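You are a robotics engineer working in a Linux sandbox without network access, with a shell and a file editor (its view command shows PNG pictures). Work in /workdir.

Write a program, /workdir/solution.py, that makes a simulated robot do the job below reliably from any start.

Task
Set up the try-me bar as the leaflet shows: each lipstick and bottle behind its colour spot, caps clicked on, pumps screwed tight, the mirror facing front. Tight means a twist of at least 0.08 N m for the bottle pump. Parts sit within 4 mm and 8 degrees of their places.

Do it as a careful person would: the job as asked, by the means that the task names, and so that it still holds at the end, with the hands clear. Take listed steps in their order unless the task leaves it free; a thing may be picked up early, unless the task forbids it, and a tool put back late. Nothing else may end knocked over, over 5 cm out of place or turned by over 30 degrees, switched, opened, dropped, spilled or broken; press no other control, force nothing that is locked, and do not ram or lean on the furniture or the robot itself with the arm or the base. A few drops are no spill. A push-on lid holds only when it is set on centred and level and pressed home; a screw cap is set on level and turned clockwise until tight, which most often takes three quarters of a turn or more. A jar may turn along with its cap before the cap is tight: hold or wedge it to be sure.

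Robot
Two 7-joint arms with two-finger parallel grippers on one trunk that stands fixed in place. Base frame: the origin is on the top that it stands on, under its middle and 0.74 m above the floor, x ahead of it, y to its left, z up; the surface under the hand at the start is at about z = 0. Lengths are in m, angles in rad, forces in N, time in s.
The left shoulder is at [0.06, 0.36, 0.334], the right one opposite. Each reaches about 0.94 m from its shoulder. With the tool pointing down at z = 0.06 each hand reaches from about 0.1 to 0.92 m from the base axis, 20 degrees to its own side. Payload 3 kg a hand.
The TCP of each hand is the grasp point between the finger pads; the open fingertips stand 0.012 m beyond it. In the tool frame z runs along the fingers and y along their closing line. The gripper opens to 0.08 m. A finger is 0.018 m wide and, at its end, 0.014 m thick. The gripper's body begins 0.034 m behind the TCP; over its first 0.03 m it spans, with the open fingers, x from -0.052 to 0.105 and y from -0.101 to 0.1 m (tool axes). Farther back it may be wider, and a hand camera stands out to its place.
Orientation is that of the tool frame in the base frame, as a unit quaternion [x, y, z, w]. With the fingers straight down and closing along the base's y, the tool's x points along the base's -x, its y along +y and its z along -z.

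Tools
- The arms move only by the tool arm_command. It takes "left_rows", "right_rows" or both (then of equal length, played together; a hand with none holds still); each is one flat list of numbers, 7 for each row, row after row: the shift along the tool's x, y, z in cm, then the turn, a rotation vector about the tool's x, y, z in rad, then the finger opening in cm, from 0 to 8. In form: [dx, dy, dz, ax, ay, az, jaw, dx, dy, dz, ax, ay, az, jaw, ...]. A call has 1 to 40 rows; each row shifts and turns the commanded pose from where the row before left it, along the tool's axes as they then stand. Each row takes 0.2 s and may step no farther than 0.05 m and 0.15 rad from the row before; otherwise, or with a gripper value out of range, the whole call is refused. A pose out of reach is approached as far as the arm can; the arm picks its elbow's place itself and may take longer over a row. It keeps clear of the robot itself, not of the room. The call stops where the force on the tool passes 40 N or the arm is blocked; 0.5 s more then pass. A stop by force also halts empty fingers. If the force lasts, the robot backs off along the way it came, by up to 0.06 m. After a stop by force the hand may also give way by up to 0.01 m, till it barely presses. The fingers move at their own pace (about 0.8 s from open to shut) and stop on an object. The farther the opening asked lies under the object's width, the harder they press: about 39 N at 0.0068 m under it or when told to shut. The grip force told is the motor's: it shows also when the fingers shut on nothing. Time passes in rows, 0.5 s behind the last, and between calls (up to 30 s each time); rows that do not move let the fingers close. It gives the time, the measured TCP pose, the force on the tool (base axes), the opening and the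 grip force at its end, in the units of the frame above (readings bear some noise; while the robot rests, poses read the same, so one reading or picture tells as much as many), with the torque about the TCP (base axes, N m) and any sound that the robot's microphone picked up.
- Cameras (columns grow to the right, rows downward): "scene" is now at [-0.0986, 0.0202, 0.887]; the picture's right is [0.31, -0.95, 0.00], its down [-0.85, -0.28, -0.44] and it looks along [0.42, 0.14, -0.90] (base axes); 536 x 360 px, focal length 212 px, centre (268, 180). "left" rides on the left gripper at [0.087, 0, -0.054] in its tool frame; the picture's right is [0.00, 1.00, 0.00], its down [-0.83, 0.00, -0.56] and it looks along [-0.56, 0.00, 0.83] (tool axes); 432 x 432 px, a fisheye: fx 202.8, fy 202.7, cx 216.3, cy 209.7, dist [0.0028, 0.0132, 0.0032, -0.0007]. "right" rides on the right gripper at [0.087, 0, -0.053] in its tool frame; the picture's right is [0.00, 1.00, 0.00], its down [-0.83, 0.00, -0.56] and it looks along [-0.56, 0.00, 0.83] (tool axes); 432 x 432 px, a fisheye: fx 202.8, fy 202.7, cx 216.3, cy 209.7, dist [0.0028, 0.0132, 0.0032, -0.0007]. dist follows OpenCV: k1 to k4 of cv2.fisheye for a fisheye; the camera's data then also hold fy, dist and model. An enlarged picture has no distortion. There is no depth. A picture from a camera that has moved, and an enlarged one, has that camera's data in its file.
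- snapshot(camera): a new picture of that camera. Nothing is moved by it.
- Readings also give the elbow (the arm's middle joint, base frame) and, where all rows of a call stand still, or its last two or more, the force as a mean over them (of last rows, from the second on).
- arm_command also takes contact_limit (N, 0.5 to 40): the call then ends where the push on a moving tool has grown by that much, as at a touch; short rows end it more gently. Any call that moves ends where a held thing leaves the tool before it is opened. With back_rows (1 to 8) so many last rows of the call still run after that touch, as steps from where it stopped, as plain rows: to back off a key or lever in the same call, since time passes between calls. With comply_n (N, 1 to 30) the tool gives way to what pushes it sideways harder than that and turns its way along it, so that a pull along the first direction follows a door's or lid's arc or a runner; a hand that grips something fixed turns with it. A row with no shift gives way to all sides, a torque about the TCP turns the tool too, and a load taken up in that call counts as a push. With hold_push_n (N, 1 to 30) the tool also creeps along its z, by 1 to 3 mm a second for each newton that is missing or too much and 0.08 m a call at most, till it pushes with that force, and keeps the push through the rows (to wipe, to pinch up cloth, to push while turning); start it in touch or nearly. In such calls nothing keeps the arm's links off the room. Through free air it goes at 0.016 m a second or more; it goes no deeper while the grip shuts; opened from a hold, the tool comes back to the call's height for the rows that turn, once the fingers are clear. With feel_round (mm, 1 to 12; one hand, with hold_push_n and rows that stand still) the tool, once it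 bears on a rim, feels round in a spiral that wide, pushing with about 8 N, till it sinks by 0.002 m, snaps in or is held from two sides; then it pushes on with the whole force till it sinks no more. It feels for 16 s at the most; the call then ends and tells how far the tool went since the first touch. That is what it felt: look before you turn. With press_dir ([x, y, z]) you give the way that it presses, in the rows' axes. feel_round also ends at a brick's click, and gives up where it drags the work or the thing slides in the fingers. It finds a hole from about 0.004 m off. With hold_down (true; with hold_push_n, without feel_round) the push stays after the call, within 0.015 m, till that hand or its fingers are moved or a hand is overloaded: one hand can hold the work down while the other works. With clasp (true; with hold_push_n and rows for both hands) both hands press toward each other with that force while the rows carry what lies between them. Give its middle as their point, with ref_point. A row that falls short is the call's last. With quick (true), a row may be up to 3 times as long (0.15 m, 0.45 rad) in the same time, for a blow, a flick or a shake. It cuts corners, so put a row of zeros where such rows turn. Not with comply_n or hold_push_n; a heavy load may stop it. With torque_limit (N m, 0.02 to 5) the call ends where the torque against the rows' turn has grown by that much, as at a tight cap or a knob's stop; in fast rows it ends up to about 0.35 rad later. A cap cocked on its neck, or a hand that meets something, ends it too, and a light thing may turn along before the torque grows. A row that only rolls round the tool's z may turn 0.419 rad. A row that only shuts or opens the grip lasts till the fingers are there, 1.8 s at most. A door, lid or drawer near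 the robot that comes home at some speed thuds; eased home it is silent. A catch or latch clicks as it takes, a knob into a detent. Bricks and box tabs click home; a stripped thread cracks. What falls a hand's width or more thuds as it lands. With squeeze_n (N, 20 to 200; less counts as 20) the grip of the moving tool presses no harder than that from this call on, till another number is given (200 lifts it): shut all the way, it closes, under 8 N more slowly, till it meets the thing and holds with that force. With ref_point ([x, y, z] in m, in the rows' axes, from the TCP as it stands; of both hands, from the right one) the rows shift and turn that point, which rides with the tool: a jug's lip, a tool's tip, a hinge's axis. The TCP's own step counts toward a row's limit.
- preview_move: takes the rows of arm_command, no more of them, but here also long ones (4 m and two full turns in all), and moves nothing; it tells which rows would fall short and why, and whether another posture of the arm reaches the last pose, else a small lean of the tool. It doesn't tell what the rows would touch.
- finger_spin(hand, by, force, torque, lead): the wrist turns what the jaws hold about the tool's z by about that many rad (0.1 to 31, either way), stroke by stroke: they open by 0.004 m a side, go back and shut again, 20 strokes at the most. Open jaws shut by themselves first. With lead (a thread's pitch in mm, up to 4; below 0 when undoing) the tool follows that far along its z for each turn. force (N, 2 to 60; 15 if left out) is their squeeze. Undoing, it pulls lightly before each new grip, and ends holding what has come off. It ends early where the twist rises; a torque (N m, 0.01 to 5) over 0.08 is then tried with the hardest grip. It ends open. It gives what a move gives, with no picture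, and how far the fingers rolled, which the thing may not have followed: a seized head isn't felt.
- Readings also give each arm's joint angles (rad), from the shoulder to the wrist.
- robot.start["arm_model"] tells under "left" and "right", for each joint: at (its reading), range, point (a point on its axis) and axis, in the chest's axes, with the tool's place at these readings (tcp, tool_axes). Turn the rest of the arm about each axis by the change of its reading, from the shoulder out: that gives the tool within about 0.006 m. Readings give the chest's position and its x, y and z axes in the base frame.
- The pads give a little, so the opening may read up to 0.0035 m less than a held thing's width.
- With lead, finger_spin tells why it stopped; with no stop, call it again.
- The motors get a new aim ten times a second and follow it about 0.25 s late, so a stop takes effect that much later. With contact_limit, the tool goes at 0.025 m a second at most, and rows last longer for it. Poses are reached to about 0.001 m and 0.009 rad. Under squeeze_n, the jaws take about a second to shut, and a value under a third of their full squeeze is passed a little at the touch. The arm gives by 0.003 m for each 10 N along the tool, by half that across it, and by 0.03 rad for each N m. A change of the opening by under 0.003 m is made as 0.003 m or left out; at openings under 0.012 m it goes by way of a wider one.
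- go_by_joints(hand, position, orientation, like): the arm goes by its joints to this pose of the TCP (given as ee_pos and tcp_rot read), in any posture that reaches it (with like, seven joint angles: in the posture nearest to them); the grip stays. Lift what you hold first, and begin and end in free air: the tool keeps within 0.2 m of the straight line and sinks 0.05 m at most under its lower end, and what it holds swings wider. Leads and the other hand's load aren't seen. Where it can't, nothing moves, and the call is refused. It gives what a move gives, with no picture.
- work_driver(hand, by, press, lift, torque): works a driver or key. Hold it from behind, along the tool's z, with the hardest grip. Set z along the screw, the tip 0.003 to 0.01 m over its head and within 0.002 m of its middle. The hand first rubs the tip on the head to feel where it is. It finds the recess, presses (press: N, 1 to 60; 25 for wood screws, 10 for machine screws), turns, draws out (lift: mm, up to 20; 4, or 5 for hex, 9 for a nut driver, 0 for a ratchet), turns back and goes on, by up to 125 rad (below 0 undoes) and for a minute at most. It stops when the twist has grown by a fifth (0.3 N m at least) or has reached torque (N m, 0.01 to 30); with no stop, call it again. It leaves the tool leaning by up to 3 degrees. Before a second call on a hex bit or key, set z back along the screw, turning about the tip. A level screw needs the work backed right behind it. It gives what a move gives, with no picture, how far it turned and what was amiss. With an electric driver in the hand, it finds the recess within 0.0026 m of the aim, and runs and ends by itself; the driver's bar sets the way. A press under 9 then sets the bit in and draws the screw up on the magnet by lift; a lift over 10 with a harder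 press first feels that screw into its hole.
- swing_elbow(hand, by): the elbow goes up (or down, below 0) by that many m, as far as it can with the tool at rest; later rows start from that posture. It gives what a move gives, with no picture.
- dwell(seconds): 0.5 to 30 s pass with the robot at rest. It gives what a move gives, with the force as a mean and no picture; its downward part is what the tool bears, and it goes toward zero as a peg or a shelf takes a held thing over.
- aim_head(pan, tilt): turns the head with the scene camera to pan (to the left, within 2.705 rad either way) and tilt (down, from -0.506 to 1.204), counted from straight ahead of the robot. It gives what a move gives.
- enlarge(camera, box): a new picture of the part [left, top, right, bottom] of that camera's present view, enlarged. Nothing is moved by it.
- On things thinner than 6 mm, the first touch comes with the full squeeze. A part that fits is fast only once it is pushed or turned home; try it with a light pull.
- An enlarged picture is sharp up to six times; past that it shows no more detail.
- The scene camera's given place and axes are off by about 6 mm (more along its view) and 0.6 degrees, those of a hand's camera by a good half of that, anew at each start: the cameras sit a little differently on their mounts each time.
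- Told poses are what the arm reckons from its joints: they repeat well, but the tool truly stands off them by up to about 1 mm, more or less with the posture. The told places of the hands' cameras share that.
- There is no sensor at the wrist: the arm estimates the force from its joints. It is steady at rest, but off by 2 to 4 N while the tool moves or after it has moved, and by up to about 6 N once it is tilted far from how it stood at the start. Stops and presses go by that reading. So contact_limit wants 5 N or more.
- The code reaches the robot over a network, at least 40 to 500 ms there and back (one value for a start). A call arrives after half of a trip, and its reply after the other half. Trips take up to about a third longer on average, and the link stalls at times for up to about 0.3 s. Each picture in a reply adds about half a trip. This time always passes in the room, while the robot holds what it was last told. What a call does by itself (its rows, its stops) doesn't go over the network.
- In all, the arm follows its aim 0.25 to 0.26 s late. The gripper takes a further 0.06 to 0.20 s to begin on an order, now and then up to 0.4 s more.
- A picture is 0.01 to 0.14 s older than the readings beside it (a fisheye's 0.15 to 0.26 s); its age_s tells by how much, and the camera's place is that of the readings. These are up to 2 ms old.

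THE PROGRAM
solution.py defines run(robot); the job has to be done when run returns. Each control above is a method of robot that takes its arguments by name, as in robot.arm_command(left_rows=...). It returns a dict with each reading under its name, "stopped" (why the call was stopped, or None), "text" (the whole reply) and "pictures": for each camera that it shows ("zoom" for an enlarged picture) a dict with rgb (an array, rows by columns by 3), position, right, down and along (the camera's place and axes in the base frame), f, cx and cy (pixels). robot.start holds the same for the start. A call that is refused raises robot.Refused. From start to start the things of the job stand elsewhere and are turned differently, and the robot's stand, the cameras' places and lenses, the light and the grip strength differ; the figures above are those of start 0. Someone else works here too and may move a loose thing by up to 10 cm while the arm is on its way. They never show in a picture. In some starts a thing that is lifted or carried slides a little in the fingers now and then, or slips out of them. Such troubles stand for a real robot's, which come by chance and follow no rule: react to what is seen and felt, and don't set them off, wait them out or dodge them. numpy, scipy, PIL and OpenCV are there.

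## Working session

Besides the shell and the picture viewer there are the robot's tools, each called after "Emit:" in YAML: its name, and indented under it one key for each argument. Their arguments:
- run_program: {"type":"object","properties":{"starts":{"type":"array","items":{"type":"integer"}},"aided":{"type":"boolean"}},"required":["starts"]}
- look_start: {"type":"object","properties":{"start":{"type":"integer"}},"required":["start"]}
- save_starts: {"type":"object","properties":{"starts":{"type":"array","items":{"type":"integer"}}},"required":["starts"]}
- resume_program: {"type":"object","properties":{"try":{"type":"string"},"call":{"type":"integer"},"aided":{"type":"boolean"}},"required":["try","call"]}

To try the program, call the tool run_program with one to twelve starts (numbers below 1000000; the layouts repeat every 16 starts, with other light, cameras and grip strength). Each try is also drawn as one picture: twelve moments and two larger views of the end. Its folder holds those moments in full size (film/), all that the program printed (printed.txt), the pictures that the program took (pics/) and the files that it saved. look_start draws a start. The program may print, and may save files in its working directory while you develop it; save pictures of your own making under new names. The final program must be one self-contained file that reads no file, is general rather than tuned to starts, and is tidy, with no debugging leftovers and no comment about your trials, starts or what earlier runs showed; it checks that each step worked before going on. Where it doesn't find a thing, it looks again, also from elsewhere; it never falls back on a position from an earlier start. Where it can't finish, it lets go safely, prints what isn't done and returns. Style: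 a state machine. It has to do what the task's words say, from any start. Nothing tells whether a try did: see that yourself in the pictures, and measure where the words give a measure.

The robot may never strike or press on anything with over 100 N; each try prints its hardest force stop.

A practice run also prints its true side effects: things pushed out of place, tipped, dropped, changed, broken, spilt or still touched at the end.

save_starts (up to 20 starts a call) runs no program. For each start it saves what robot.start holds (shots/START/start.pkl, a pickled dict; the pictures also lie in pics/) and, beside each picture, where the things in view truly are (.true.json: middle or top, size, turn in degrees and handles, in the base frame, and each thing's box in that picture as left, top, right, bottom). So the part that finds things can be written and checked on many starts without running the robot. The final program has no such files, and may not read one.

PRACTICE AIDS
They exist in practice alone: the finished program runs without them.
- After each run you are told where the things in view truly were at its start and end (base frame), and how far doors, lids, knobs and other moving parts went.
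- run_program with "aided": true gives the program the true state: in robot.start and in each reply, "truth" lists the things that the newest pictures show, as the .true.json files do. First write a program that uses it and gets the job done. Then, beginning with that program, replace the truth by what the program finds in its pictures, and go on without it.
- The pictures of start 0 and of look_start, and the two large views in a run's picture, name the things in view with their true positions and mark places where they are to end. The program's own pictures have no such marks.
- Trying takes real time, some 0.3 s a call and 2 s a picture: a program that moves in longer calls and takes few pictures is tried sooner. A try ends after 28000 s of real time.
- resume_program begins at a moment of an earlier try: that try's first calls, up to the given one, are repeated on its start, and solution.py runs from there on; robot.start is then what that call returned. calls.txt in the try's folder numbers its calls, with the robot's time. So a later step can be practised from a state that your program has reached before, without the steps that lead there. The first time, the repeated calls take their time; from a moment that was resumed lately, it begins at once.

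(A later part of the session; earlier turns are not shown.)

```bash
cd /workdir; cat src/p5_find.py src/p6_plan.py
```

```text
# ---------------------------------------------------------------- finding things

CELL = 5 * MM
TABLE_TOP = np.dstack(np.meshgrid(np.arange(0.06, 0.72, CELL), np.arange(-0.58, 0.62, CELL), 0.0))
ROOM = TABLE_TOP[:, :, None] + np.outer(np.arange(12, 130, 15), (0, 0, MM))
ALIKE, STILL_ALIKE = 0.42, 0.12


def peaks(response, apart, floor, most):
    """The rows and the columns of the highest local maxima."""
    rows, columns = np.nonzero((response >= cv2.dilate(response, disc(apart))) & (response > floor))
    order = np.argsort(-response[rows, columns])[:most]
    return rows[order], columns[order]


def find_bar(view):
    """The bar's pose, from its pattern of bright spots on black, or None."""
    cell, low, high = 2 * MM, TABLE_TOP[0, 0], TABLE_TOP[-1, -1]
    grid = np.dstack(np.meshgrid(np.arange(low[0], high[0], cell), np.arange(low[1], high[1], cell), BAR_TOP * MM))
    plan = sample(view.tone, view.project(grid)).max(-1)
    spotty = (cv2.erode(plan, disc(3)) - cv2.dilate(plan, disc(8) - np.pad(disc(7), 1))).clip(0)
    near_spot = np.minimum(cv2.dilate(spotty, disc(2)), 0.3)
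    best, most = None, 1.3
    for a, b in itertools.permutations(grid[peaks(blurred(spotty, 1.5), 5, 0.02, 40)][:, :2], 2):
        if abs(norm(b - a) - norm(SPOT_PLACES[3] - SPOT_PLACES[0])) < 10 * MM:
            T = upright(*(a + b) / 2, yaw=np.arctan2(*(b - a)[::-1])) @ upright(y=-SPOT_PLACES[0, 1])
            score = sample(near_spot, (apply(T, SPOT_PLACES) - low)[:, :2] / cell).sum()
            if score > most:
                best, most = T, score
    return None if best is None else fit_resting([view], BAR.shape, best, 4 * MM)


def find_leaflet(view):
    guesses = [upright(0.5, 0, 0, yaw * DEG) @ LEAFLET.stance for yaw in range(-114, -65, 2)]
    T = search_edges([view], LEAFLET.shape, guesses, spread_over(0.3, 6 * MM, (0.6, 0, 0)), 3 * MM)
    return fit_edges([view], LEAFLET.shape, T, reaches=(6, 4, 2))


def find_wall(view, leaflet):
    """The pose of the wall, from its foot line; if that does not show, it may be right behind the leaflet."""
    nearest, view = upright(LEAFLET.shape.around(leaflet, 0)[:, 0].max()), view.behind([(LEAFLET.shape, leaflet)])
    T = search_edges([view], WALL, [nearest], np.outer(np.arange(-5, 100), (2 * MM, 0, 0)), 2 * MM)
    T = fit_edges([view], WALL, T, (1, 0, 0, 0, 0, 1), (4, 3))
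    return T @ upright(-6 * MM) if outline_share([view], WALL, T) > 0.5 else nearest


def spots_seen(view, bar, reach):
    """The bar's spots that the view shows clearly: the place of each on the bar, and its pixel."""
    bar = fit_resting([view], BAR.shape, bar, 2 * reach)
    for spot in (Shape([spot], period=0) for spot in SPOTS):
        T = fit_resting([view], spot, bar, reach)
        if outline_share([view], spot, T) > 0.55:
            yield spot.middle, view.project(apply(T, spot.middle))


def calibrate(camera, views, bar, doubt):
    """Mends the camera, and its views, from the bar's spots. Returns the bar's pose, which may be off by doubt."""
    def bar_at(x):
        return bar @ upright(x[6], x[7], 0, x[8])

    def misses(x):
        for view in views:
            view.camera = view.told @ pose(x[:3], x[3:6])
        return np.concatenate([x[:3] / (6 * MM), x[3:6] / (0.6 * DEG), x[6:] / doubt,
                               *((view.project(apply(bar_at(x), spot)) - pixel) * view.pixel(apply(bar, spot)) / (0.3 * MM)
                                 for view, spot, pixel in sights)])

    best = np.zeros(9)
    for reach in (15 * MM, 6 * MM, 3 * MM):
        sights = [(view, *sight) for view in views for sight in spots_seen(view, bar_at(best), reach)]
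        best = least_squares(misses, best, x_scale=MM, loss="soft_l1", f_scale=reach / MM).x
        met = (norm(misses(best)[9:].reshape(-1, 2)) < 3).sum()
    if met < 3.5 * len(views):
        raise Setback(f"the {camera.name} camera does not show the bar well enough")
    colours = np.concatenate([view.rgb[::4, ::4].reshape(-1, 3) for view in views])
    camera.mend = pose(best[:3], best[3:6])
    camera.white[:] = np.median(colours[colours.sum(1) > np.median(colours.sum(1))], 0)
    return bar_at(best)


def spot_order(views, bar, kinds, spots):
    """The kinds in the order of the spots that have their colours."""
    spots = apply(bar, spots)
    matches = [sum(kind.paint.matches(view, spots) * view.shows(spots) for view in views) for kind in kinds]
    return [kinds[k] for k in linear_sum_assignment(np.log(np.transpose(matches) + 1e-9), maximize=True)[1]]


def painted_places(views, kind):
    """The places on the table over which the views agree that this kind's paint shows."""
    levels, paint, most = np.linspace(*kind.painted, 4) * MM + kind.stance[2, 3], kind.paint, 40
    found, count = np.zeros((2, *TABLE_TOP.shape[:2]))
    for view, level in itertools.product(views, levels):
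        framed = view.frames(TABLE_TOP + (0, 0, level))
        found[framed] += paint.matches(view, TABLE_TOP[framed] + (0, 0, level))
        count += framed
    return TABLE_TOP[peaks(blurred(found / (count + len(levels) / 2), 1), 5, 0.06, most)]


def likeness(views, kind, T):
    """How well the views bear out that a thing of this kind has about the pose T, from 0 to 1."""
    share = np.mean([outline_share([view], kind.shape, fit_edges([view], kind.shape, T, reaches=(2, 1)))
                     for view in views])
    if kind.paint is None:
        return share
    axis = apply(T, np.outer(np.linspace(*kind.painted, 12), (0, 0, MM)))
    faces = [axis + 0.35 * kind.width * unit(np.cross(np.cross(T[:3, 2], view.eye - axis), T[:3, 2])) for view in views]
    return share * np.sqrt(0.1 + 1.8 * np.mean([kind.paint.matches(*pair) for pair in zip(views, faces)]))


def faces_front(views, T):
    """Whether the mirror's glass, and not its painted back, is on the front of the pose T."""
    face, vote = apply(T, spread_over(20 * MM, 10 * MM, (1, 0, 0), (0, 0, 1.8)) + (0, 0, 70 * MM)), 0
    for view in views:
        side = -unit(view.eye - face.mean(0)) @ T[:3, 1]
        vote += side * abs(side) * (0.4 - MIRROR.paint.matches(view, face[view.shows(face)])).sum()
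    return vote >= 0


@dataclass(eq=False)
class Thing:
    """A thing on the table; its pose is None while it is lost or in a hand."""
    kind: Kind
    pose: np.ndarray = None


class Table:
    """What is known to be where, and the room that other, unknown things take up."""

    def __init__(self):
        self.things = [Thing(kind) for kind in (BAR, LEAFLET, *BOTTLES[::-1], *LIPSTICKS, HOLDER, PUMP, PUMP,
                                                MIRROR, REST, POT, CAP, CAP, CAP, CAP)]
        self.bar, self.leaflet = self.things[:2]
        self.clutter = np.zeros((0, 3))

    def known(self, kind):
        return [thing for thing in self.things if thing.kind is kind and thing.pose is not None]

    def lost(self, kind):
        return [thing for thing in self.things if thing.kind is kind and thing.pose is None]

    def screens(self, *but):
        return [(thing.kind.shape, thing.pose) for thing in self.things if thing.pose is not None and thing not in but]

    def fits(self, thing, T):
        """Whether the other things leave room for this thing's middle in the pose T."""
        shape = thing.kind.shape
        core = apply(T, shape.solids[0].middle)
        return all(other.distance(apply(inverse(at), core)) > 0.6 * shape.solids[0].half.min()
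                   for other, at in self.screens(thing)) or thing.kind in (MIRROR, REST)

    def showing(self, views, thing, T):
        """The sharpest few views that would show most of the thing in the pose T."""
        shape = thing.kind.shape.solids[0]
        body = apply(T, corners_of(shape.middle - 0.7 * shape.half, shape.middle + 0.9 * shape.half))
        views = [view.behind(self.screens(thing)) for view in views
                 if view.frames(body).all() and view.pixel(body[0]) < 1.7 * MM]
        views = sorted((view for view in views if view.shows(body).sum() >= 4), key=lambda view: view.pixel(body[0]))
        return views[:3]

    def measure(self, views, thing, T, reach, turns=(0,)):
        """Looks for the thing near the pose T. Returns its likeness (None if hidden) and its pose."""
        views = self.showing(views, thing, T)
        if not views:
            return None, T
        T = fit_resting(views, thing.kind.shape, T, reach, turns)
        if thing.kind is MIRROR and thing.pose is None and not faces_front(views, T):
            T = fit_resting(views, MIRROR.shape, upright(*T[:2, 3], 0, yaw_of(T) + np.pi) @ MIRROR.stance, 10 * MM)
        return likeness(views, thing.kind, T), T

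    def share_seen(self, views, thing, T):
        """How much of the thing's outline the sharpest few views show near the pose T."""
        shape = thing.kind.shape
        views = [view.behind(self.screens(thing)) for view in views if view.frames(apply(T, shape.corners)).mean() > 0.7]
        views = sorted((view for view in views if len(view.outline(shape, T)[0]) > 25), key=lambda view: view.pixel(T[:3, 3]))
        return np.mean([outline_share([view], shape, fit_resting([view], shape, T, MM)) for view in views[:3]] or 0)

    def strange_room(self, views):
        """For each place and level, the share of the views that show something unknown there."""
        votes = np.zeros((*ROOM.shape[:-1], 2))
        for view in views:
            framed = view.frames(ROOM)
            votes[framed] += sample(view.behind(self.screens()).strange(), view.project(ROOM[framed]))
        return votes[..., 1] / (votes[..., 0] + 0.15)

    def guesses(self, views, kind):
        """Poses near which a thing of this kind may stand, likeliest first, with a reach and turns to search."""
        turns = np.arange(0, kind.shape.period + DEG, 8 * DEG)
        if kind is PUMP:
            for holder, seat in itertools.product(self.known(HOLDER), PUMP_SEATS):
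                yield holder.pose @ upright(seat) @ kind.stance, 5 * MM, turns
        elif kind is HOLDER:
            for place in painted_places(views, PUMP):
                yield pose(place), 44 * MM, turns
        elif kind is MIRROR:
            for place in painted_places(views, kind):
                T = pose(place) @ kind.stance
                near = [view for view in views if view.shows(apply(T, MIRROR_IN_REST.corners)).mean() > 0.6]
                yield fit_resting(near[:4], MIRROR_IN_REST, T, 48 * MM, np.arange(0, 360, 8) * DEG), 5 * MM, [0]
        elif kind is REST:
            for mirror in self.known(MIRROR):
                yield upright(*mirror.pose[:2, 3], 0, yaw_of(mirror.pose)), 5 * MM, [0]
        elif kind is CAP:
            filled = self.strange_room(views)[..., :3].mean(-1)
            for place in TABLE_TOP[peaks(blurred(filled, 1.4) - blurred(filled, 4), 4, 0.1, 40)]:
                yield pose(place), 14 * MM, turns
        else:
            for place in painted_places(views, kind):
                yield pose(place), 14 * MM, turns

    def search(self, views):
        """Looks all over the views for the things that are lost."""
        for kind in dict.fromkeys(thing.kind for thing in self.things[2:] if thing.pose is None):
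            lost = self.lost(kind)
            finds = (self.measure(views, lost[0], *guess) for guess in self.guesses(views, kind)
                     if self.fits(lost[0], guess[0]))
            finds = list(itertools.islice((find for find in finds if find[0] is not None), 2 + 3 * len(lost)))
            for alike, T in sorted(finds, key=lambda find: -find[0]):
                if lost and alike > ALIKE and self.fits(lost[0], T):
                    lost.pop().pose = T

    def review(self, views, things):
        """Measures again those of the things that the views should show; what is not there is lost."""
        for thing in things:
            showing = self.showing(views, thing, thing.pose)
            if showing and likeness(showing, thing.kind, thing.pose) < STILL_ALIKE:
                thing.pose = None

    def review_bar(self, views):
        """Finds the bar again if it has moved."""
        poses = itertools.chain([self.bar.pose], map(find_bar, views[::-1]))
        self.bar.pose = next((T for T in poses if T is not None and self.share_seen(views, self.bar, T) > 0.5), self.bar.pose)

    def map_clutter(self, views):
        """Notes the room that unknown things take up, less what has become known since."""
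        points = self.clutter
        if not len(points):
            filled = np.minimum.accumulate(self.strange_room(views) > 0.6, -1)
            points = ROOM[ndimage.binary_opening(filled, np.ones((4, 4, 1)))] + (0, 0, 15 * MM)
        for shape, T in self.screens():
            points = points[shape.distance(apply(inverse(raised(T, 15 * MM)), points)) > 25 * MM]
        self.clutter = points


# ---------------------------------------------------------------- planning

TILTS, LYING_TILTS = np.array([0, 12, -12, 24, 36, 48]) * DEG, np.array([60, -42]) * DEG
JAW_SLACK = 10 * MM
STROKE = 1.0


@dataclass(eq=False)
class Place:
    """Where a thing belongs. seat is its pose in the bar's frame. Counted from there, it enters at the
    height entry, has to be well centred at the height rim, and rests at the height loose till it is
    fastened to the thing in the place on."""
    kind: Kind
    seat: np.ndarray
    entry: float
    rim: float
    loose: float = 0.0
    on: "Place" = None
    thing: Thing = None
    done: bool = False
    setbacks: int = 0

    @property
    def name(self):
        return f"{self.kind.name} of the {self.on.name}" if self.on else self.kind.name


ASIDE = Place(None, None, 48 * MM, 18 * MM)


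def leaflet_steps(views, bar):
    """The places of the bar, step by step in the leaflet's order."""
    def pocket(kind, x, y, floor):
        depth = (BAR_TOP - floor) * MM
        return Place(kind, upright(x * MM, y * MM, floor * MM), depth, depth)

    bottles = [pocket(kind, x, 40, 10) for kind, x in zip(spot_order(views, bar, BOTTLES, SPOT_PLACES[4:]), BOTTLE_COLUMNS)]
    lipsticks = [pocket(kind, x, -28, 16)
                 for kind, x in zip(spot_order(views, bar, LIPSTICKS, SPOT_PLACES[:4]), LIPSTICK_COLUMNS)]
    pumps = [Place(PUMP, raised(bottle.seat, 62 * MM), 59 * MM, 11.3 * MM, 6 * MM, bottle) for bottle in bottles]
    caps = [Place(CAP, raised(lipstick.seat, 36 * MM), 35 * MM, 15 * MM, on=lipstick) for lipstick in lipsticks]
    return [bottles, pumps, [pocket(POT, 112, 40, 12)], [pocket(MIRROR, 36, 52, 10)], lipsticks, caps]


class Relief:
    """How high the given points stand over each place of the table, with wider and wider margins."""

    CELL, LOW, SIZE = 2 * MM, np.array([-0.1, -0.8]), np.array([500, 800])
    ASIDE = np.array([2, 4, 6, 10, 16, 24]) * MM
    ABOVE = np.array([1, 2, 3, 6, 12, 20]) * MM
    COSTS = np.array([np.inf, 12, 6, 3, 2, 1])

    def __init__(self, points):
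        layers = [np.zeros(self.SIZE, np.float32)]
        np.maximum.at(layers[0], self.cells(points), np.float32(points[:, 2]))
        for more in np.diff(self.ASIDE, prepend=0):
            layers.append(cv2.dilate(layers[-1], disc(round(more / self.CELL))))
        self.layers = np.dstack(layers[1:])

    def cells(self, points):
        return tuple(np.int32((points[:, :2] - self.LOW) / self.CELL).clip(0, self.SIZE - 1).T)

    def sunk(self, points):
        """For each margin aside, how far the points reach under the relief."""
        return (self.layers[self.cells(points)] - points[:, 2:]).max(0)

    def rise(self, points):
        """How far the points have to rise to be well clear."""
        return max(self.sunk(points)[-1], 45 * MM - points[:, 2].min()) + self.ABOVE[-1]

    def crowding(self, T, opening):
        """A cost for the hand in the pose T that grows as it nears things; infinite where it would touch."""
        skin = hand_shape(round(opening / MM)).skin(8 * MM)
        points, tips = apply(T, skin), skin[:, 2] > 0
        near = (self.sunk(points[tips]) > -MM) | (self.sunk(points[~tips]) > -self.ABOVE)
        return self.COSTS[near].sum()

    def free_spots(self):
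        """The middles of the widest free areas of the table within easy reach."""
        near, far = np.transpose(self.cells(np.array([(0.2, -0.5), (0.55, 0.55)])))
        free = ndimage.distance_transform_edt(self.layers[..., 0] == 0)[near[0]:far[0], near[1]:far[1]]
        return (np.transpose(peaks(np.float32(free), 15, 25, 8)) + near) * self.CELL + self.LOW

    def blinds(self, T, point):
        """Whether something hides the point from the camera of a hand in the pose T."""
        return self.sunk(np.linspace((T @ CAMERA_MOUNT)[:3, 3], point, 30)[:-9])[0] > 0


def strain(arm, T):
    """A cost for the pose T that grows towards the arm's limits; infinite beyond them."""
    (distance, bearing, twist), lean = arm.posture(T), lean_of(T @ DOWN)
    outward = np.arcsin(T[0, 2] * np.cos(bearing) + T[1, 2] * np.sin(bearing))
    nearest = max(WRIST_NEAREST - 0.088 * (1 - np.cos(outward)), 0.11 + 0.55 * outward)
    spare = min(distance - nearest, (WRIST_FARTHEST - distance) / 5, (WRIST_TWIST - abs(twist)) / 10)
    if spare < 0 or lean > 62 * DEG or abs(T[2, 1]) > 0.3:
        return np.inf
    doubt = sum(cost for D, cost in arm.doubts if gap(D, T) < 20 * MM and norm(turn_of(inverse(D) @ T)) < 0.3)
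    return 1.5 * np.exp(-spare / 0.025) + 6 * max(-arm.sign * bearing - 1, 0) + doubt


@functools.lru_cache
def holds(kind):
    """The ways to hold a thing of this kind: the tool's pose in the thing's frame, each with a cost."""
    off_axis, across = max(17 * MM - kind.width / 2, 0), upright(yaw=np.pi / 2)
    ways = [(upright(z=height * MM), tilt, 2.5 * rank) for rank, height in enumerate(kind.grips) for tilt in TILTS]
    ways += [(across @ point, tilt, cost + 8) for point, tilt, cost in ways if kind is MIRROR]
    ways += [(across @ upright(np.sign(tilt) * off_axis, z=kind.waist * MM), tilt, 12) for tilt in LYING_TILTS]
    hand, found = hand_shape(round(WIDE_OPEN / MM)), []
    for (point, tilt, cost), side in itertools.product(ways, (0, np.pi) if kind is MIRROR else (0,)):
        hold = upright(yaw=side) @ point @ DOWN @ pose(turn=(0, tilt, 0))
        if hand.distance(apply(inverse(hold), kind.shape.skin(2 * MM))).min() > 1.5 * MM:
            found.append((hold, cost + 8 * abs(tilt) + (tilt < 0)))
    return found


def span(kind, hold):
    """The width of the thing between the fingers."""
    return 2 * kind.shape.high[0] if kind is MIRROR and abs(hold[0, 1]) > 0.5 else kind.width


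@functools.lru_cache
def spins(kind):
    """The turns about its own axis that make no difference to a thing of this kind."""
    step = 2 * np.pi if kind is MIRROR else kind.shape.period or 15 * DEG
    return [upright(yaw=yaw) for yaw in np.arange(0, 2 * np.pi - DEG, step)]


@dataclass
class Plan:
    """How a thing gets to the pose goal of a place; hold is the tool's pose in the thing's frame.
    With no goal, the thing is fastened where it is."""
    cost: float
    arm: Arm
    thing: Thing
    hold: np.ndarray
    place: Place
    goal: np.ndarray = None
    tries: int = 0

    @property
    def width(self):
        return span(self.thing.kind, self.hold)


def hand_cost(arm, relief, kind, T, hold):
    """The cost of having the open hand round a thing in the pose T."""
    cost = strain(arm, T @ hold)
    if cost < np.inf:
        cost += relief.crowding(T @ hold, span(kind, hold) + JAW_SLACK)
    if cost < np.inf:
        cost += 3 * relief.blinds(T @ hold, (T @ hold)[:3, 3] - (0, 0, 24 * MM))
    return cost


def cheapest(cost, options):
    return min(((cost(option), option) for option in options), key=lambda pair: pair[0])


def picks(arms, relief, thing):
    """For each arm and hold that can take the thing: the cost, the arm, the hold and its best spin."""
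    kind = thing.kind
    for arm, (hold, awkward) in itertools.product(arms, holds(kind)):
        cost, spin = cheapest(lambda spin: hand_cost(arm, relief, kind, thing.pose, spin @ hold), spins(kind))
        if cost < np.inf:
            yield awkward + cost, arm, hold, spin


def carry_plans(arms, relief, thing, goals):
    """The plans to bring the thing to one of the goals, each a place and a pose. There the camera is
    best kept in front, where the bar's spots show."""
    kind = thing.kind
    for (picking, arm, hold, taken), (place, goal) in itertools.product(picks(arms, relief, thing), goals):
        putting, given = cheapest(lambda spin: hand_cost(arm, relief, kind, goal, spin @ hold) + 2 * (1 + (spin @ hold)[1, 0]),
                                  spins(kind))
        if putting < np.inf:
            yield Plan(picking + putting, arm, thing, taken @ hold, place, goal @ given @ inverse(taken))


def fastening_plans(arms, relief, place):
    """The plans to grip the thing that sits loose in this place, with room for the strokes."""
    hold, _ = holds(place.kind)[0]
    for arm, spin in itertools.product(arms, spins(place.kind)):
        sweep = [spin @ upright(yaw=-share * STROKE) @ hold for share in np.linspace(-0.2, 1.6, 7)]
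        cost = np.mean([hand_cost(arm, relief, place.kind, place.thing.pose, T) for T in sweep])
        if cost < np.inf:
            yield Plan(cost, arm, place.thing, spin @ hold, place)
```

```bash
cd /workdir; cat src/p7_job.py
```

```text
# ---------------------------------------------------------------- the job

BAR_VANTAGES = ((0.04, 0.08, 0.27, 30), (0.02, -0.06, 0.21, 0), (0, 0.07, 0.2, -90),
                (0.02, -0.1, 0.29, -90), (-0.02, 0, 0.23, -150))
VANTAGES = (((0.21, 0.08), (0.3, 0.08, -80)), ((0.52, 0.17), (0.42, 0.14, 0)), ((0.38, 0.42), (0.42, 0.3, 70)),
            ((0.38, 0.42), (0.55, 0.29, 105)), ((0.36, 0.22), (0.42, 0.34, -100)), ((0.38, 0.42), (0.48, 0.6, -91)))
NUDGES = np.array([(0, 0), (1.2, 0), (-1.2, 0), (0.5, 1.1), (-0.5, -1.1), (0.7, -1.1), (-0.7, 1.1),
                   (2.2, 0.5), (-2.2, -0.5), (2.2, -0.7), (-2.2, 0.7)]) * MM
OVER_GRIP, HOVER = 45 * MM, 4 * MM
CLEARING_COST = 16
SETBACKS_PER_PLACE, SETBACKS_IN_ALL = 9, 30

State = enum.Enum("State", "CALIBRATE SURVEY CHOOSE PREPARE APPROACH REACH GRIP CARRY SEAT CLICK SCREW RELEASE "
                           "INSPECT RECOVER VERIFY FINISH END")


def patch(x, y, half):
    return corners_of((x - half, y - half, 0), (x + half, y + half, 0.06))


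def overlook(T):
    return raised(T, 0.28 - T[2, 3])


class Job:
    """The state machine: each state is the method of its name, which returns the next state.

    in_hand is the pose of the carried thing in the tool's frame; origin is where it was taken from.
    """

    def __init__(self, robot):
        self.rig, self.table = Rig(robot), Table()
        self.steps, self.plan, self.cleared = [], None, set()
        self.in_hand = self.origin = self.wall = None
        self.surveys = self.setbacks = 0

    def run(self):
        state = State.CALIBRATE
        while state is not State.END:
            try:
                state = getattr(self, state.name.lower())()
            except (Setback, self.rig.robot.Refused) as setback:
                print(f"{state.name.lower()}: {setback}")
                self.setbacks += 1
                state = State.END if state is State.FINISH else State.RECOVER
        undone = [place.name for place in self.places if not place.done] if self.steps else ["everything"]
        print("Not done: " + ", ".join(undone) if undone else "The try-me bar is set up.")

    # ---- states

    def calibrate(self):
        """Finds the bar, mends the three cameras on its spots and reads the spots' colours."""
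        self.find_backdrop()
        bar = self.table.bar.pose = self.seek_bar()
        views = []
        for arm in self.rig.arms:
            views += self.bar_views(arm, BAR_VANTAGES)
            bar = calibrate(arm.camera, views[-len(BAR_VANTAGES):], bar, 0.05)
        self.make_way()
        views.append(self.rig.look(BAR.shape.around(bar, 20 * MM)))
        self.table.bar.pose = calibrate(self.rig.camera, views[-1:], bar, 1e-5)
        self.steps = leaflet_steps(views, bar)
        return State.SURVEY

    def survey(self):
        """Looks over the whole table, each time from other sides, for what has moved or is lost."""
        views = list(self.hand_views())
        self.find_backdrop()
        views.append(self.rig.look(*(corners_of((x, y, 0), (x + 0.22, y + 0.4, 0.04))
                                     for x in (0.09, 0.29, 0.49) for y in (-0.53, -0.15, 0.23))))
        self.table.review_bar(views)
        self.table.review(views, self.loose_things())
        self.review_places(views, [place for place in self.places if place.thing])
        self.cleared = {thing for thing in self.cleared if thing.pose is not None}
        self.table.search(views)
        self.review_places(views, [place for place in self.places if not place.thing])
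        self.table.map_clutter(views)
        return State.CHOOSE

    def choose(self):
        """Plans the next move of the first step that is still open."""
        self.plan = None
        for step in self.steps:
            places = [place for place in step if not place.done and place.setbacks < SETBACKS_PER_PLACE
                      and (place.on is None or place.on.done)]
            if places:
                plans = next(filter(None, self.options(places)), None)
                if plans:
                    self.plan = min(plans, key=lambda plan: plan.cost)
                    return State.PREPARE
                for place in places:
                    place.setbacks += 3
                raise Setback(f"the {places[0].kind.name} is not in sight, or not in reach")
        return State.VERIFY

    def prepare(self):
        """Brings the arm into play and makes sure that it can go all the way."""
        plan, arm = self.plan, self.plan.arm
        ends = [T @ plan.hold for T in (plan.thing.pose, plan.goal) if T is not None]
        self.make_way(arm)
        arm.swing(np.mean([arm.posture(T)[1] for T in ends]))
        there = [*self.way(arm, arm.aim, overlook(ends[0]), None, 0.2), *steps_between(overlook(ends[0]), ends[0], 0.1)]
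        onward = self.way(arm, ends[0], ends[-1], (plan.thing.kind.shape, inverse(plan.hold)), 0.2)
        if arm.reaches(there + onward):
            return State.APPROACH
        arm.doubts.append((ends[-1] if arm.reaches(there) else ends[0], np.inf))
        return State.CHOOSE

    def approach(self):
        """Goes over the thing and makes sure that it and its neighbours are still there."""
        arm, thing = self.plan.arm, self.plan.thing
        arm.jaw = min(self.plan.width + JAW_SLACK, WIDE_OPEN)
        self.travel(arm, overlook(thing.pose @ self.plan.hold))
        near = [other for other in self.loose_things() if gap(other.pose, thing.pose) < 0.2]
        self.table.review([arm.look(patch(*thing.pose[:2, 3], 0.11))], near)
        for other in near:
            if other.pose is None:
                raise Setback(f"the {other.kind.name} is no longer where it was")
        return State.REACH

    def reach(self):
        """Centres the open fingers over the thing and lowers them round it."""
        arm, thing, hold = self.plan.arm, self.plan.thing, self.plan.hold
        for _ in range(3):
            before = thing.pose
            arm.move(raised(before @ hold, OVER_GRIP))
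            self.look_closely(arm, thing)
            if gap(before, thing.pose) < 2 * MM and norm(turn_of(inverse(before) @ thing.pose)) < 4 * DEG:
                break
        goal = thing.pose @ hold
        arm.settle(raised(goal, OVER_GRIP))
        if arm.sink_to(goal[2, 3]) > 2.5 * MM:
            raise Setback(f"the hand met something beside the {thing.kind.name}")
        arm.settle(goal)
        return State.SCREW if self.plan.goal is None and thing.kind is PUMP else State.GRIP

    def grip(self):
        """Shuts the fingers on the thing and sees how it sits between them."""
        arm, thing, shape = self.plan.arm, self.plan.thing, self.plan.thing.kind.shape
        self.rig.heard = ""
        arm.grip(0, thing.kind.squeeze)
        if abs(arm.opening - self.plan.width) > 4 * MM:
            raise Setback(f"the fingers did not close on the {thing.kind.name}")
        if self.plan.goal is None:
            return State.CLICK
        self.in_hand = inverse(self.plan.hold)
        T = arm.tool @ self.in_hand
        T = raised(T, thing.pose[2, 3] - T[2, 3])
        view = arm.look(shape.around(T, 12 * MM)).behind(self.table.screens(thing))
        T = search_edges([view], shape, [T], spread_over(3.2 * MM, 0.8 * MM), 0.4 * MM)
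        self.origin, thing.pose = fit_edges([view], shape, T, (1, 1, 0, 0, 0, 0)), None
        self.in_hand = inverse(arm.tool) @ self.origin
        return State.CARRY

    def carry(self):
        """Brings the thing over its place."""
        plan = self.plan
        self.travel(plan.arm, raised(plan.goal, plan.place.entry + 20 * MM) @ inverse(self.in_hand))
        return State.SEAT

    def seat(self):
        """Lines the thing up with its place by sight, then tries round about till it goes all the way down."""
        arm, place = self.plan.arm, self.plan.place
        in_hand = self.measure_load()
        goal = self.measure_goal() @ inverse(in_hand)
        arm.move(raised(goal, place.entry + HOVER))
        if arm.sink_to(goal[2, 3] + place.rim + HOVER) < HOVER:
            for nudge in NUDGES:
                shift = apply(upright(yaw=yaw_of(goal)), (*nudge, place.rim + HOVER))
                arm.settle(pose(shift) @ goal, in_hand[:3, 3])
                if arm.sink_to(goal[2, 3] + place.loose, 5 * MM) < 0.6 * (place.rim - place.loose):
                    return State.CLICK if place.kind is CAP else State.RELEASE
        raise Setback(f"the {self.plan.thing.kind.name} does not go down into its place")

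    def click(self):
        """Presses the cap till it snaps home; one that stays silent a second time was home already."""
        for force in (14, 19, 25):
            if "snap" not in self.rig.heard:
                self.plan.arm.feel_down(12 * MM, force)
        self.plan.place.done = "snap" in self.rig.heard or self.plan.goal is None
        return State.RELEASE

    def screw(self):
        """Turns the pump, stroke by stroke, till it is tight."""
        arm, start = self.plan.arm, self.plan.arm.aim
        for _ in range(24):
            reply = self.rig.act("finger_spin", hand=arm.side, by=STROKE, force=20, torque=0.13, lead=3)
            arm.aim = arm.tool
            if reply["stopped"]:
                break
            arm.move(raised(start, arm.tool[2, 3] - start[2, 3]))
        if "torque asked for" not in str(reply["stopped"]):
            raise Setback("the pump did not get tight")
        self.plan.place.done = True
        return State.RELEASE

    def release(self):
        """Opens the fingers and lifts them off the thing."""
        arm = self.plan.arm
        arm.grip(self.plan.width + JAW_SLACK)
        arm.move(raised(arm.aim, 60 * MM))
        return State.INSPECT

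    def inspect(self):
        """Makes sure that the thing has stayed where it was put."""
        arm, thing, place = self.plan.arm, self.plan.thing, self.plan.place
        if place is ASIDE:
            self.cleared.add(thing)
            thing.pose = self.plan.goal
            self.look_closely(arm, thing)
        else:
            place.thing = thing
            self.review_places([arm.look(thing.kind.shape.around(self.seat_of(place), 15 * MM))], [place])
            if place.thing is None or (self.plan.goal is None and not place.done):
                raise Setback(f"the {thing.kind.name} is off its place")
        self.in_hand = None
        return State.CHOOSE

    def recover(self):
        """With the thing still in the hand, tries once more, then puts it back; else lets go and takes stock."""
        plan, self.plan = self.plan, None
        in_hand, self.in_hand = self.in_hand, None
        if plan:
            arm = plan.arm
            plan.tries += 1
            plan.place.setbacks += 1
            trouble = plan.thing.pose if in_hand is None else plan.goal
            if trouble is not None:
                arm.doubts.append((trouble @ plan.hold, 8))
            if in_hand is not None:
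                arm.grip(0, plan.thing.kind.squeeze)
            if in_hand is not None and arm.holding:
                if plan.tries == 2:
                    plan.place, plan.goal = ASIDE, self.origin
                if plan.tries < 5:
                    self.plan, self.in_hand = plan, in_hand
                    return State.CARRY
                arm.sink_to(0)
            if arm.holding:
                arm.grip(arm.opening + JAW_SLACK)
            arm.move(raised(arm.aim, max(0.2 - arm.aim[2, 3], 0)))
        if self.setbacks > SETBACKS_IN_ALL:
            return State.FINISH
        return State.SURVEY if self.steps else State.CALIBRATE

    def verify(self):
        """Makes sure that all that was done still holds."""
        done = [place for place in self.places if place.done]
        views = self.bar_views(min(self.rig.arms, key=lambda arm: arm.sign * arm.aim[1, 3]), BAR_VANTAGES[::3], 0.1)
        self.make_way()
        views.append(self.rig.look(BAR.shape.around(raised(self.table.bar.pose, 50 * MM), 55 * MM)))
        self.table.review_bar(views)
        self.review_places(views, done)
        for place in done:
            if not place.done:
                place.setbacks += 3
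                raise Setback(f"the {place.name} is no longer in its place")
        return State.FINISH

    def finish(self):
        """Takes both hands away."""
        self.make_way()
        return State.END

    # ---- what is known

    @property
    def places(self):
        return [place for step in self.steps for place in step]

    def seat_of(self, place):
        return self.table.bar.pose @ place.seat

    def loose_things(self):
        placed = [place.thing for place in self.places]
        return [thing for thing in self.table.things[2:] if thing.pose is not None and thing not in placed]

    def wanted(self, places):
        return [thing for thing in self.loose_things() if any(place.kind is thing.kind for place in places)]

    def review_places(self, views, places):
        """Notes in which of the places the views show their things; what bears another thing is there, too."""
        for place in places[::-1]:
            thing = place.thing or next(iter(self.table.lost(place.kind)), None)
            if thing and (place.on is None or place.on.thing):
                share, height = max((self.table.share_seen(views, thing, raised(self.seat_of(place), height)), height)
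                                    for height in {0, place.loose})
                there = share > (0.5 if place.on else 0.3) or any(top.on is place and top.thing for top in self.places)
                place.thing, thing.pose = (thing, raised(self.seat_of(place), height)) if there else (None, None)
                place.done = there and not height and (place.done or not place.on)

    def relief(self, *but, coming=(), fixtures=True):
        shapes = [*self.table.screens(*but), *coming]
        if fixtures:
            shapes += [STAND, (WALL, self.wall), *(arm.column for arm in self.rig.arms)]
        return Relief(np.concatenate([self.table.clutter, *(apply(T, shape.skin(3 * MM)) for shape, T in shapes)]))

    # ---- planning

    def options(self, places):
        """Lists of plans that bring these places on, the most pressing first."""
        arms, wanted = self.rig.arms, self.wanted(places)
        yield [plan for place in places if place.thing for plan in fastening_plans(arms, self.relief(place.thing), place)]
        fallen = [thing for thing in wanted if lean_of(thing.pose) > 6 * DEG]
        yield [plan for thing in fallen if thing.kind is not MIRROR for plan in self.aside_plans(thing)]
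        yield [plan for thing in fallen for plan in self.placing_plans(thing, places)]
        for thing, cost in self.hemmed_in():
            yield [plan for plan in self.clearing_plans([thing]) if plan.cost < cost + CLEARING_COST / 2]
        plans = [plan for thing in wanted for plan in self.placing_plans(thing, places)]
        yield [plan for plan in plans if plan.cost < CLEARING_COST]
        yield [*plans, *self.clearing_plans(wanted)]

    def placing_plans(self, thing, places):
        goals = [(place, self.seat_of(place)) for place in places if place.kind is thing.kind and not place.thing]
        return carry_plans(self.rig.arms, self.relief(thing), thing, goals)

    def aside_plans(self, thing):
        """The plans to stand the thing on a free spot of the table, or the mirror in its rest."""
        relief = self.relief(thing)
        if thing.kind is MIRROR:
            spots = [rest.pose @ upright(z=MIRROR.stance[2, 3], yaw=yaw) for rest in self.table.known(REST) for yaw in (0, np.pi)]
        elif thing.kind is PUMP:
            spots = []
        else:
            spots = [upright(*spot, 0, yaw_of(self.table.bar.pose)) for spot in relief.free_spots()]
        return carry_plans(self.rig.arms, relief, thing, [(ASIDE, T) for T in spots])

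    def clearing_plans(self, wanted):
        """The plans to put a wanted thing aside, or one that stands in its way."""
        for thing in self.wanted(self.places):
            distance = min((gap(thing.pose, other.pose) for other in wanted), default=np.inf)
            if distance < 0.13 and thing not in self.cleared and (thing.kind is not MIRROR or thing in wanted):
                for plan in self.aside_plans(thing):
                    plan.cost += CLEARING_COST + 150 * distance
                    yield plan

    def hemmed_in(self):
        """The loose things that will be hard to take once the steps before theirs are done, each with that cost."""
        gone, coming = [], []
        for step in self.steps:
            gone += self.wanted(step)
            for thing in self.wanted(step):
                if any(gap(T, thing.pose) < 0.13 for _, T in coming):
                    costs = [cost for cost, *_ in picks(self.rig.arms, self.relief(*gone, coming=coming), thing)]
                    if min(costs, default=np.inf) > CLEARING_COST:
                        yield thing, min(costs, default=np.inf)
            coming += [(place.kind.shape, self.seat_of(place)) for place in step if not place.thing]

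    # ---- moving

    def make_way(self, arm=None):
        """Parks each arm but this one."""
        for other in sorted(self.rig.arms, key=lambda other: other.sign * other.aim[1, 3]):
            if other is not arm:
                other.park()

    def way(self, arm, start, goal, load, stride):
        """The poses that take a hand over everything on its way; load is a shape and its pose in the hand."""
        relief, skin = self.relief(fixtures=False), hand_shape(round(WIDE_OPEN / MM)).skin(8 * MM)
        if load:
            skin = np.concatenate([skin, apply(load[1], load[0].skin(8 * MM))])
        across = arm.route(*(raised(T, -T[2, 3]) for T in (start, goal)), 0, 0.025)
        return arm.route(start, goal, max(relief.rise(apply(T, skin)) for T in across), stride)

    def travel(self, arm, goal):
        load = None if self.in_hand is None else (self.plan.thing.kind.shape, self.in_hand)
        arm.follow(self.way(arm, arm.aim, goal, load, 0.035))

    # ---- looking

    def look_from(self, arm, T, points):
        """A view of the points from a hand that points down from about the upright pose T."""
        goal = arm.within_reach(upright(np.clip(T[0, 3], 0.22, 0.55), *T[1:3, 3], yaw_of(T)) @ DOWN)
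        self.make_way(arm)
        if abs(arm.posture(goal)[1] - arm.posture(arm.aim)[1]) > 0.9:
            arm.swing(arm.posture(goal)[1])
        self.travel(arm, goal)
        return arm.look(points)

    def bar_views(self, arm, vantages, height=0.0):
        """Views of the bar, and of the room over it up to this height."""
        bar = self.table.bar.pose
        room = np.concatenate([BAR.shape.around(raised(bar, z), 15 * MM) for z in (0, height)])
        return [self.look_from(arm, upright(bar[0, 3] + x, bar[1, 3] + y * arm.sign, z, yaw * DEG * arm.sign), room)
                for x, y, z, yaw in vantages]

    def hand_views(self):
        """Views of all the table from the hands, from other sides each time."""
        swing = upright(yaw=0.6 * np.sin(2 * self.surveys))
        self.surveys += 1
        for arm, ((u, v), (x, y, yaw)) in itertools.product(self.rig.arms, VANTAGES):
            T = upright(u, v * arm.sign) @ swing @ upright(x - u, (y - v) * arm.sign, 0.31, yaw * DEG * arm.sign)
            if strain(arm, upright(MM) @ arm.within_reach(T @ DOWN)) < np.inf:
                yield self.look_from(arm, T, patch(u, v * arm.sign, 0.15))

    def find_backdrop(self):
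        self.make_way()
        view = self.rig.look(corners_of((0.42, -0.3, 0), (0.75, 0.4, 0.27)))
        self.table.leaflet.pose = find_leaflet(view)
        self.wall = find_wall(view, self.table.leaflet.pose)

    def seek_bar(self):
        for view in itertools.chain([self.rig.look(corners_of((0.15, -0.3, 0), (0.6, 0.35, 0)))], self.hand_views()):
            bar = find_bar(view)
            if bar is not None:
                return bar
        raise Setback("the bar is not in sight")

    def look_closely(self, arm, thing):
        view = arm.look(thing.kind.shape.around(thing.pose, 12 * MM)).behind(self.table.screens(thing))
        T = fit_resting([view], thing.kind.shape, thing.pose, 9 * MM, (0, -6 * DEG, 6 * DEG))
        thing.pose = T if outline_share([view], thing.kind.shape, T) > 0.35 else None
        if thing.pose is None:
            raise Setback(f"the {thing.kind.name} is not where it should be")

    def measure_load(self):
        """The pose that the carried thing now has in the tool's frame."""
        arm, shape = self.plan.arm, self.plan.thing.kind.shape
        T = arm.tool @ self.in_hand
        view = arm.look(np.concatenate([shape.around(raised(T, z), 8 * MM) for z in (0, -12 * MM)]))
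        return inverse(arm.tool) @ fit_held(view, shape, T)

    def measure_goal(self):
        """The plan's goal as the working hand's camera sees it: by the thing to go on, or by the bar."""
        arm, place = self.plan.arm, self.plan.place
        if place is ASIDE:
            return self.plan.goal
        if place.on:
            mark = place.on.thing
            points = mark.kind.shape.around(mark.pose, 10 * MM)
        else:
            mark = self.table.bar
            points = apply(mark.pose, (place.seat[0, 3], -20 * MM, BAR_TOP * MM)) + spread_over(0.08, 0.08)
        view = arm.look(points).behind([*self.table.screens(mark), (self.plan.thing.kind.shape, arm.tool @ self.in_hand)])
        T = fit_resting([view], mark.kind.shape, mark.pose, 5 * MM)
        if outline_share([view], mark.kind.shape, T) < 0.3:
            raise Setback(f"the {mark.kind.name} is not where it was")
        return T @ inverse(mark.pose) @ self.plan.goal


def run(robot):
    Job(robot).run()
```

```bash
cd /workdir; cat dev/dbg.py dev/seats.py dev/log.py dev/pl.py dev/sub.py dev/build.sh
```

```text
# ---- development logging
import pickle as _pk, time as _time, traceback as _tb, sys as _sys
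LOG=[]; JOB=[None]; DET=[]; TRUTH=globals().get('TRUTH',('measure_load','inspect','grip')); SEEN={}
def det(*a): DET.append(' '.join(str(x) for x in a))
_print=print
def print(*a): det('PRINT',*a); _print(*a)
def _six(T): return f"{np.round(T[:3,3]/MM,1)}{np.round(turn_of(T)/DEG,1)}"
_act=Rig.act
def _extra(r): return [l for l in r['text'].split('\n') if not l.startswith(('t:','left','right','chest','head','stopped','truth'))]
def _act2(self,control,**a):
    if control=='go_by_joints' and abs(self.readings[a['hand']+'_joint angles'][2])>.8: det('    joints',np.round(self.readings[a['hand']+'_joint angles'],1))
    r=_act(self,control,**a); self._n=getattr(self,'_n',0)+1
    h=a.get('hand') or ('left' if 'left_rows' in a else 'right')
    o={k[:7]:(round(v,2) if isinstance(v,float) else v) for k,v in a.items() if 'rows' not in k and k not in('hand','position','like','orientation')}
    if o or r['stopped'] or _extra(r):
        det(f"    t={r['t']} {h[0]} {o} p={np.round(np.array(r[h+'_ee_pos'])*1000,1)} F={r[h+'_force']} o={r[h+'_opening']*1000:.1f}/{r[h+'_gripper_force']}",'TOUCH' if 'as much as' in (r['stopped'] or '') else r['stopped'] or '',_extra(r) or '')
    return r
Rig.act=_act2
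_vi=View.__init__
def _vi2(self,p,m,w): _vi(self,p,m,w); self._pic=p
View.__init__=_vi2
def _wrap_look(cls):
    f=cls.look
    def look(self,*a):
        v=f(self,*a); rig=getattr(self,'rig',self); job=JOB[0]
        names=[fr.name for fr in _tb.extract_stack() if hasattr(Job,fr.name) and fr.name!='run']
        e=dict(tag='/'.join(names),hand=self.camera.name,pic=dict(v._pic,rgb=cv2.imencode('.png',np.uint8(np.round(v._pic['rgb'])))[1]),mend=self.camera.mend,white=self.camera.white,t=rig.readings['t'],
               readings={k:x for k,x in rig.readings.items() if k.startswith(('left','right'))},things=[t.pose for t in job.table.things],
               in_hand=None if job.in_hand is None else job.in_hand.copy())
        if cls is Arm: e.update(tool=self.tool,opening=self.opening)
        if job.plan: e.update(thing=job.table.things.index(job.plan.thing),kind=job.plan.thing.kind.name,hold=job.plan.hold,goal=job.plan.goal)
        if 'truth' in rig.robot.start and names[-1] in TRUTH:
            e['truth']=rig.robot.snapshot(camera=self.camera.name)['truth']
            for t in e['truth']:
                c=np.array(t['centre']); old=SEEN.setdefault(t['name'],[np.array(u['centre']) for u in rig.robot.start['truth'] if u['name']==t['name']])
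                if t['foot_top_z'][0]<.009 and all(norm(c-o)>.004 for o in old):
                    if len(old)>=(4 if 'cap' in t['name'] else 2 if t['name']=='bottle pump' else 1): det('  MOVED',t['name'],c,'tilt',t['tilt'],'from',old if len(old)<3 else '','seen at',e['tag'],len(LOG))
                    old.append(c)
            k=job.plan.thing.kind.name.split()[-1]
            ts=[t for t in e['truth'] if t['name'].endswith(k)]
            if ts:
                t=e['true']=min(ts,key=lambda t:norm(np.array(t['centre'])-self.tool[:3,3]))
                nom=self.tool@inverse(job.plan.hold)
                if names[-1]=='measure_load': det('      true-nominal (cam,y,up)',np.round((np.array(t['centre'])-apply(nom,job.plan.thing.kind.shape.middle))@upright(yaw=yaw_of(self.tool))[:3,:3]/MM,1),'tilt',t['tilt'],'nominal tilt',round(lean_of(nom)/DEG,1))
        v._id=len(LOG); LOG.append(e); return v
    cls.look=look
_wrap_look(Arm); _wrap_look(Rig)
LAST={}
def _keep(name):
    f=globals()[name]
    def g(*a,**k): LAST[name]=r=f(*a,**k); return r
    globals()[name]=g
_keep('likeness'); _keep('outline_share')
def _after(cls,name,say,before=lambda *a:None):
    f=getattr(cls,name)
    def g(self,*a,**k):
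        b=before(self,*a); r=None
        try: r=f(self,*a,**k); return r
        finally:
            try:
                s=say(self,r,b,*a)
                if s: det(s)
            except Exception as x: det('dbg',name,repr(x))
    setattr(cls,name,g)
def _plan(j,r,b):
    p=j.plan
    if p: return f"== t={j.rig.readings['t']} {p.thing.kind.name}->{'aside' if p.place is ASIDE else p.place.name} {p.arm.side} cost {p.cost:.1f} h{p.hold[2,3]/MM:.0f} tilt{np.arcsin(p.hold[2,0])/DEG:.0f} w{p.width/MM:.0f} at {np.round(p.thing.pose[:2,3]/MM)} cpu {_time.process_time()-b:.1f}"
_after(Job,'choose',_plan,lambda j:_time.process_time())
_after(Job,'survey',lambda j,r,b:f"survey t={j.rig.readings['t']} wall {j.wall[0,3]:.3f} "+' '.join(t.kind.name[:3]+(str(np.int32(t.pose[:2,3]/MM)) if t.pose is not None else ' LOST') for t in j.table.things))
_after(Job,'look_closely',lambda j,r,b,arm,t,*a:f"  close#{len(LOG)-1} {LOG[-1]['tag'].split('/')[0]} share {LAST['outline_share']:.2f} "+(_six(inverse(arm.tool)@t.pose@inverse(b)@arm.tool) if t.pose is not None else 'LOST'),lambda j,arm,t,*a:t.pose)
_after(Job,'measure_load',lambda j,r,b,*a:f"  load#{len(LOG)-1} "+_six(r@inverse(j.in_hand)))
_after(Job,'grip',lambda j,r,b,*a:j.in_hand is not None and f"  grip#{len(LOG)-1} "+_six(j.in_hand@j.plan.hold))
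_after(Job,'measure_goal',lambda j,r,b,*a:j.plan.place is not ASIDE and f"  bar#{len(LOG)-1} share {LAST['outline_share']:.2f} "+(_six(inverse(j.plan.goal@j.plan.hold)@r@j.plan.hold) if r is not None else ''))
_after(Table,'share_seen',lambda t,r,b,v,th,T:f"  seen#{len(LOG)-1} {th.kind.name} {r:.2f}")
_after(Arm,'sink_to',lambda a,r,b,*g:len(g)>1 and f"  short {r/MM:.1f}")
_after(Arm,'reaches',lambda a,r,b,*g:None if r else f"  UNREACHABLE {a.side} {np.round(a.posture(g[0][-1]),2)} rows {len(g[0])}")
def run(robot):
    pm=robot.preview_move
    class R:
        def __getattr__(s,n): return getattr(robot0,n)
        def preview_move(s,**k):
            r=pm(**k)
            if 'every row is in reach' not in r['text']: det('  PREVIEW',r['text'][:500])
            return r
    robot0=robot; robot=R()
    np.set_printoptions(precision=2,suppress=True,linewidth=200)
    try:
        JOB[0]=Job(robot); JOB[0].run()
    except Exception: print(_tb.format_exc()[-1200:])
    finally:
        _pk.dump(LOG,open('log.pkl','wb')); open('detail.txt','w').write('\n'.join(DET)+'\n'); np.save('clutter.npy',JOB[0].table.clutter)
import sys,re,glob
f=lambda s:re.sub(r'\s+',' ',s).replace('[ ','[').replace(' ]',']')
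for run in sorted(glob.glob(f'/workdir/runs/{sys.argv[1]}/detail.txt')):
    out='#'+run.split('/')[-2]; t=''
    for l in open(run):
        t=(re.search(r't=(\d+)',l) or [0,t])[1]
        if l.startswith('=='):
            m=re.search(r't=\S+ (\S+).*->(.*) (left|right) cost (\S+) h(\d+) tilt(\S+) w(\d+)',l); head=f" | {m[1][:3]}{'*'*(m[2]=='aside')}{m[3][0].upper()}{float(m[4]):.0f}"+(f"t{m[6]}" if int(m[6]) else '')+'E'*(m[7]=='70')
        elif 'grip#' in l: out+=head
        elif 'load#' in l:
            z=float(re.search(r'\[(.*?)\]',l)[1].split()[2])
            if z>1.2: out+=f' slid{z:.0f}'
        elif l.startswith('  short'): z=float(l.split()[1]); out+=f' {z:.0f}' if z>1.5 or z<-2.5 else '.'
        elif "'contact': 19" in l or "'contact': 25" in l: out+='!'
        elif 'UNREACH' in l: out+=' U'
        elif 'PRINT' in l or 'thud' in l: out+=' <'+f(l).replace('PRINT ','')[-110:]+f'@{t}>'
    print(out)
from util import *
KINDS=[t.kind for t in Table().things]
def load(run):
    L=pickle.load(open(glob.glob(f'/workdir/runs/{run}/log.pkl')[0],'rb')); return L
def view_of(e,screens=True):
    v=View(dict(e['pic'],rgb=cv2.imdecode(e['pic']['rgb'],1)),e['mend'],e['white'])
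    if 'tool' in e: v.screens=[(Shape(hand_shape(round(e['opening']/MM)).drawn),e['tool'])]
    return v
def items(e):
    it=[(k.shape,T) for k,T in zip(KINDS,e['things']) if T is not None]
    if e['in_hand'] is not None and 'tool' in e: it.append((KINDS[e['thing']].shape,e['tool']@e['in_hand']))
    return it
if __name__=='__main__':
    ims=[];lab=[]
    for spec in sys.argv[1].split(';'):
        run,ix=spec.split(':',1); L=load(run)
        for i in eval(ix,{'L':L,'tag':lambda t:[i for i,e in enumerate(L) if t in e['tag']]}):
            ims.append(draw(view_of(L[i]),items(L[i]) if len(sys.argv)<5 else [],float(sys.argv[3]))); lab.append(f"{i} {L[i]['tag']}")
    sheet(ims,'/workdir/v/a.png',int(sys.argv[2]),1,lab)
from log import *
import types,time
def fake_arm(g):
    a=Arm.__new__(Arm); a.sign=g; a.side=['left','right'][g<0]; a.shoulder=np.array([.06,.36*g,.334]); a.column=limb(a.shoulder*(1,1,0),a.shoulder,190); a.barred=[]; return a
def fake_job(run,i=None):
    L=load(run); j=Job.__new__(Job); j.table=Table()
    e=L[i] if i is not None else next(e for e in L if e['tag'].startswith('approach'))
    for t,T in zip(j.table.things,e['things']): t.pose=T
    j.table.clutter=np.load(f'/workdir/runs/{run}/clutter.npy'); j.wall=upright(float(open(f'/workdir/runs/{run}/detail.txt').read().split(' wall ')[1][:5]))
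    j.rig=types.SimpleNamespace(arms=[fake_arm(1),fake_arm(-1)]); j.cleared=set()
    j.steps=leaflet_steps([view_of(e) for e in L if e['tag'].startswith('calibrate/look_from')],j.table.bar.pose)
    return j
if __name__=='__main__':
    j=fake_job('018_start9',78); th=j.table.known(PUMP)[0]; rel=j.relief(th); arm=j.rig.arms[1]
    for hold,c in holds(PUMP):
        print(round(hold[2,3]/MM),round(lean_of(hold@DOWN)/DEG),[(round(yaw_of(s)/DEG),round(strain(arm,th.pose@s@hold),1),rel.crowding(th.pose@s@hold,.035)) for s in spins(PUMP) if strain(arm,th.pose@s@hold)<99])
import glob
def sub(n, old, new, count=1):
    path=glob.glob(f'/workdir/src/p{n}*.py')[0] if isinstance(n,int) else n
    s=open(path).read(); assert old in s,(path,old); open(path,'w').write(s.replace(old,new,count))
def between(n,start,end,new):
    path=glob.glob(f'/workdir/src/p{n}*.py')[0] if isinstance(n,int) else n
    s=open(path).read(); i=s.index(start); j=s.index(end,i+1) if end else len(s); open(path,'w').write(s[:i]+new+s[j:])
#!/bin/sh
cd /workdir && cat src/p*.py "$@" dev/dbg.py > solution.py && python3 -c "import solution"; rm -rf __pycache__
```

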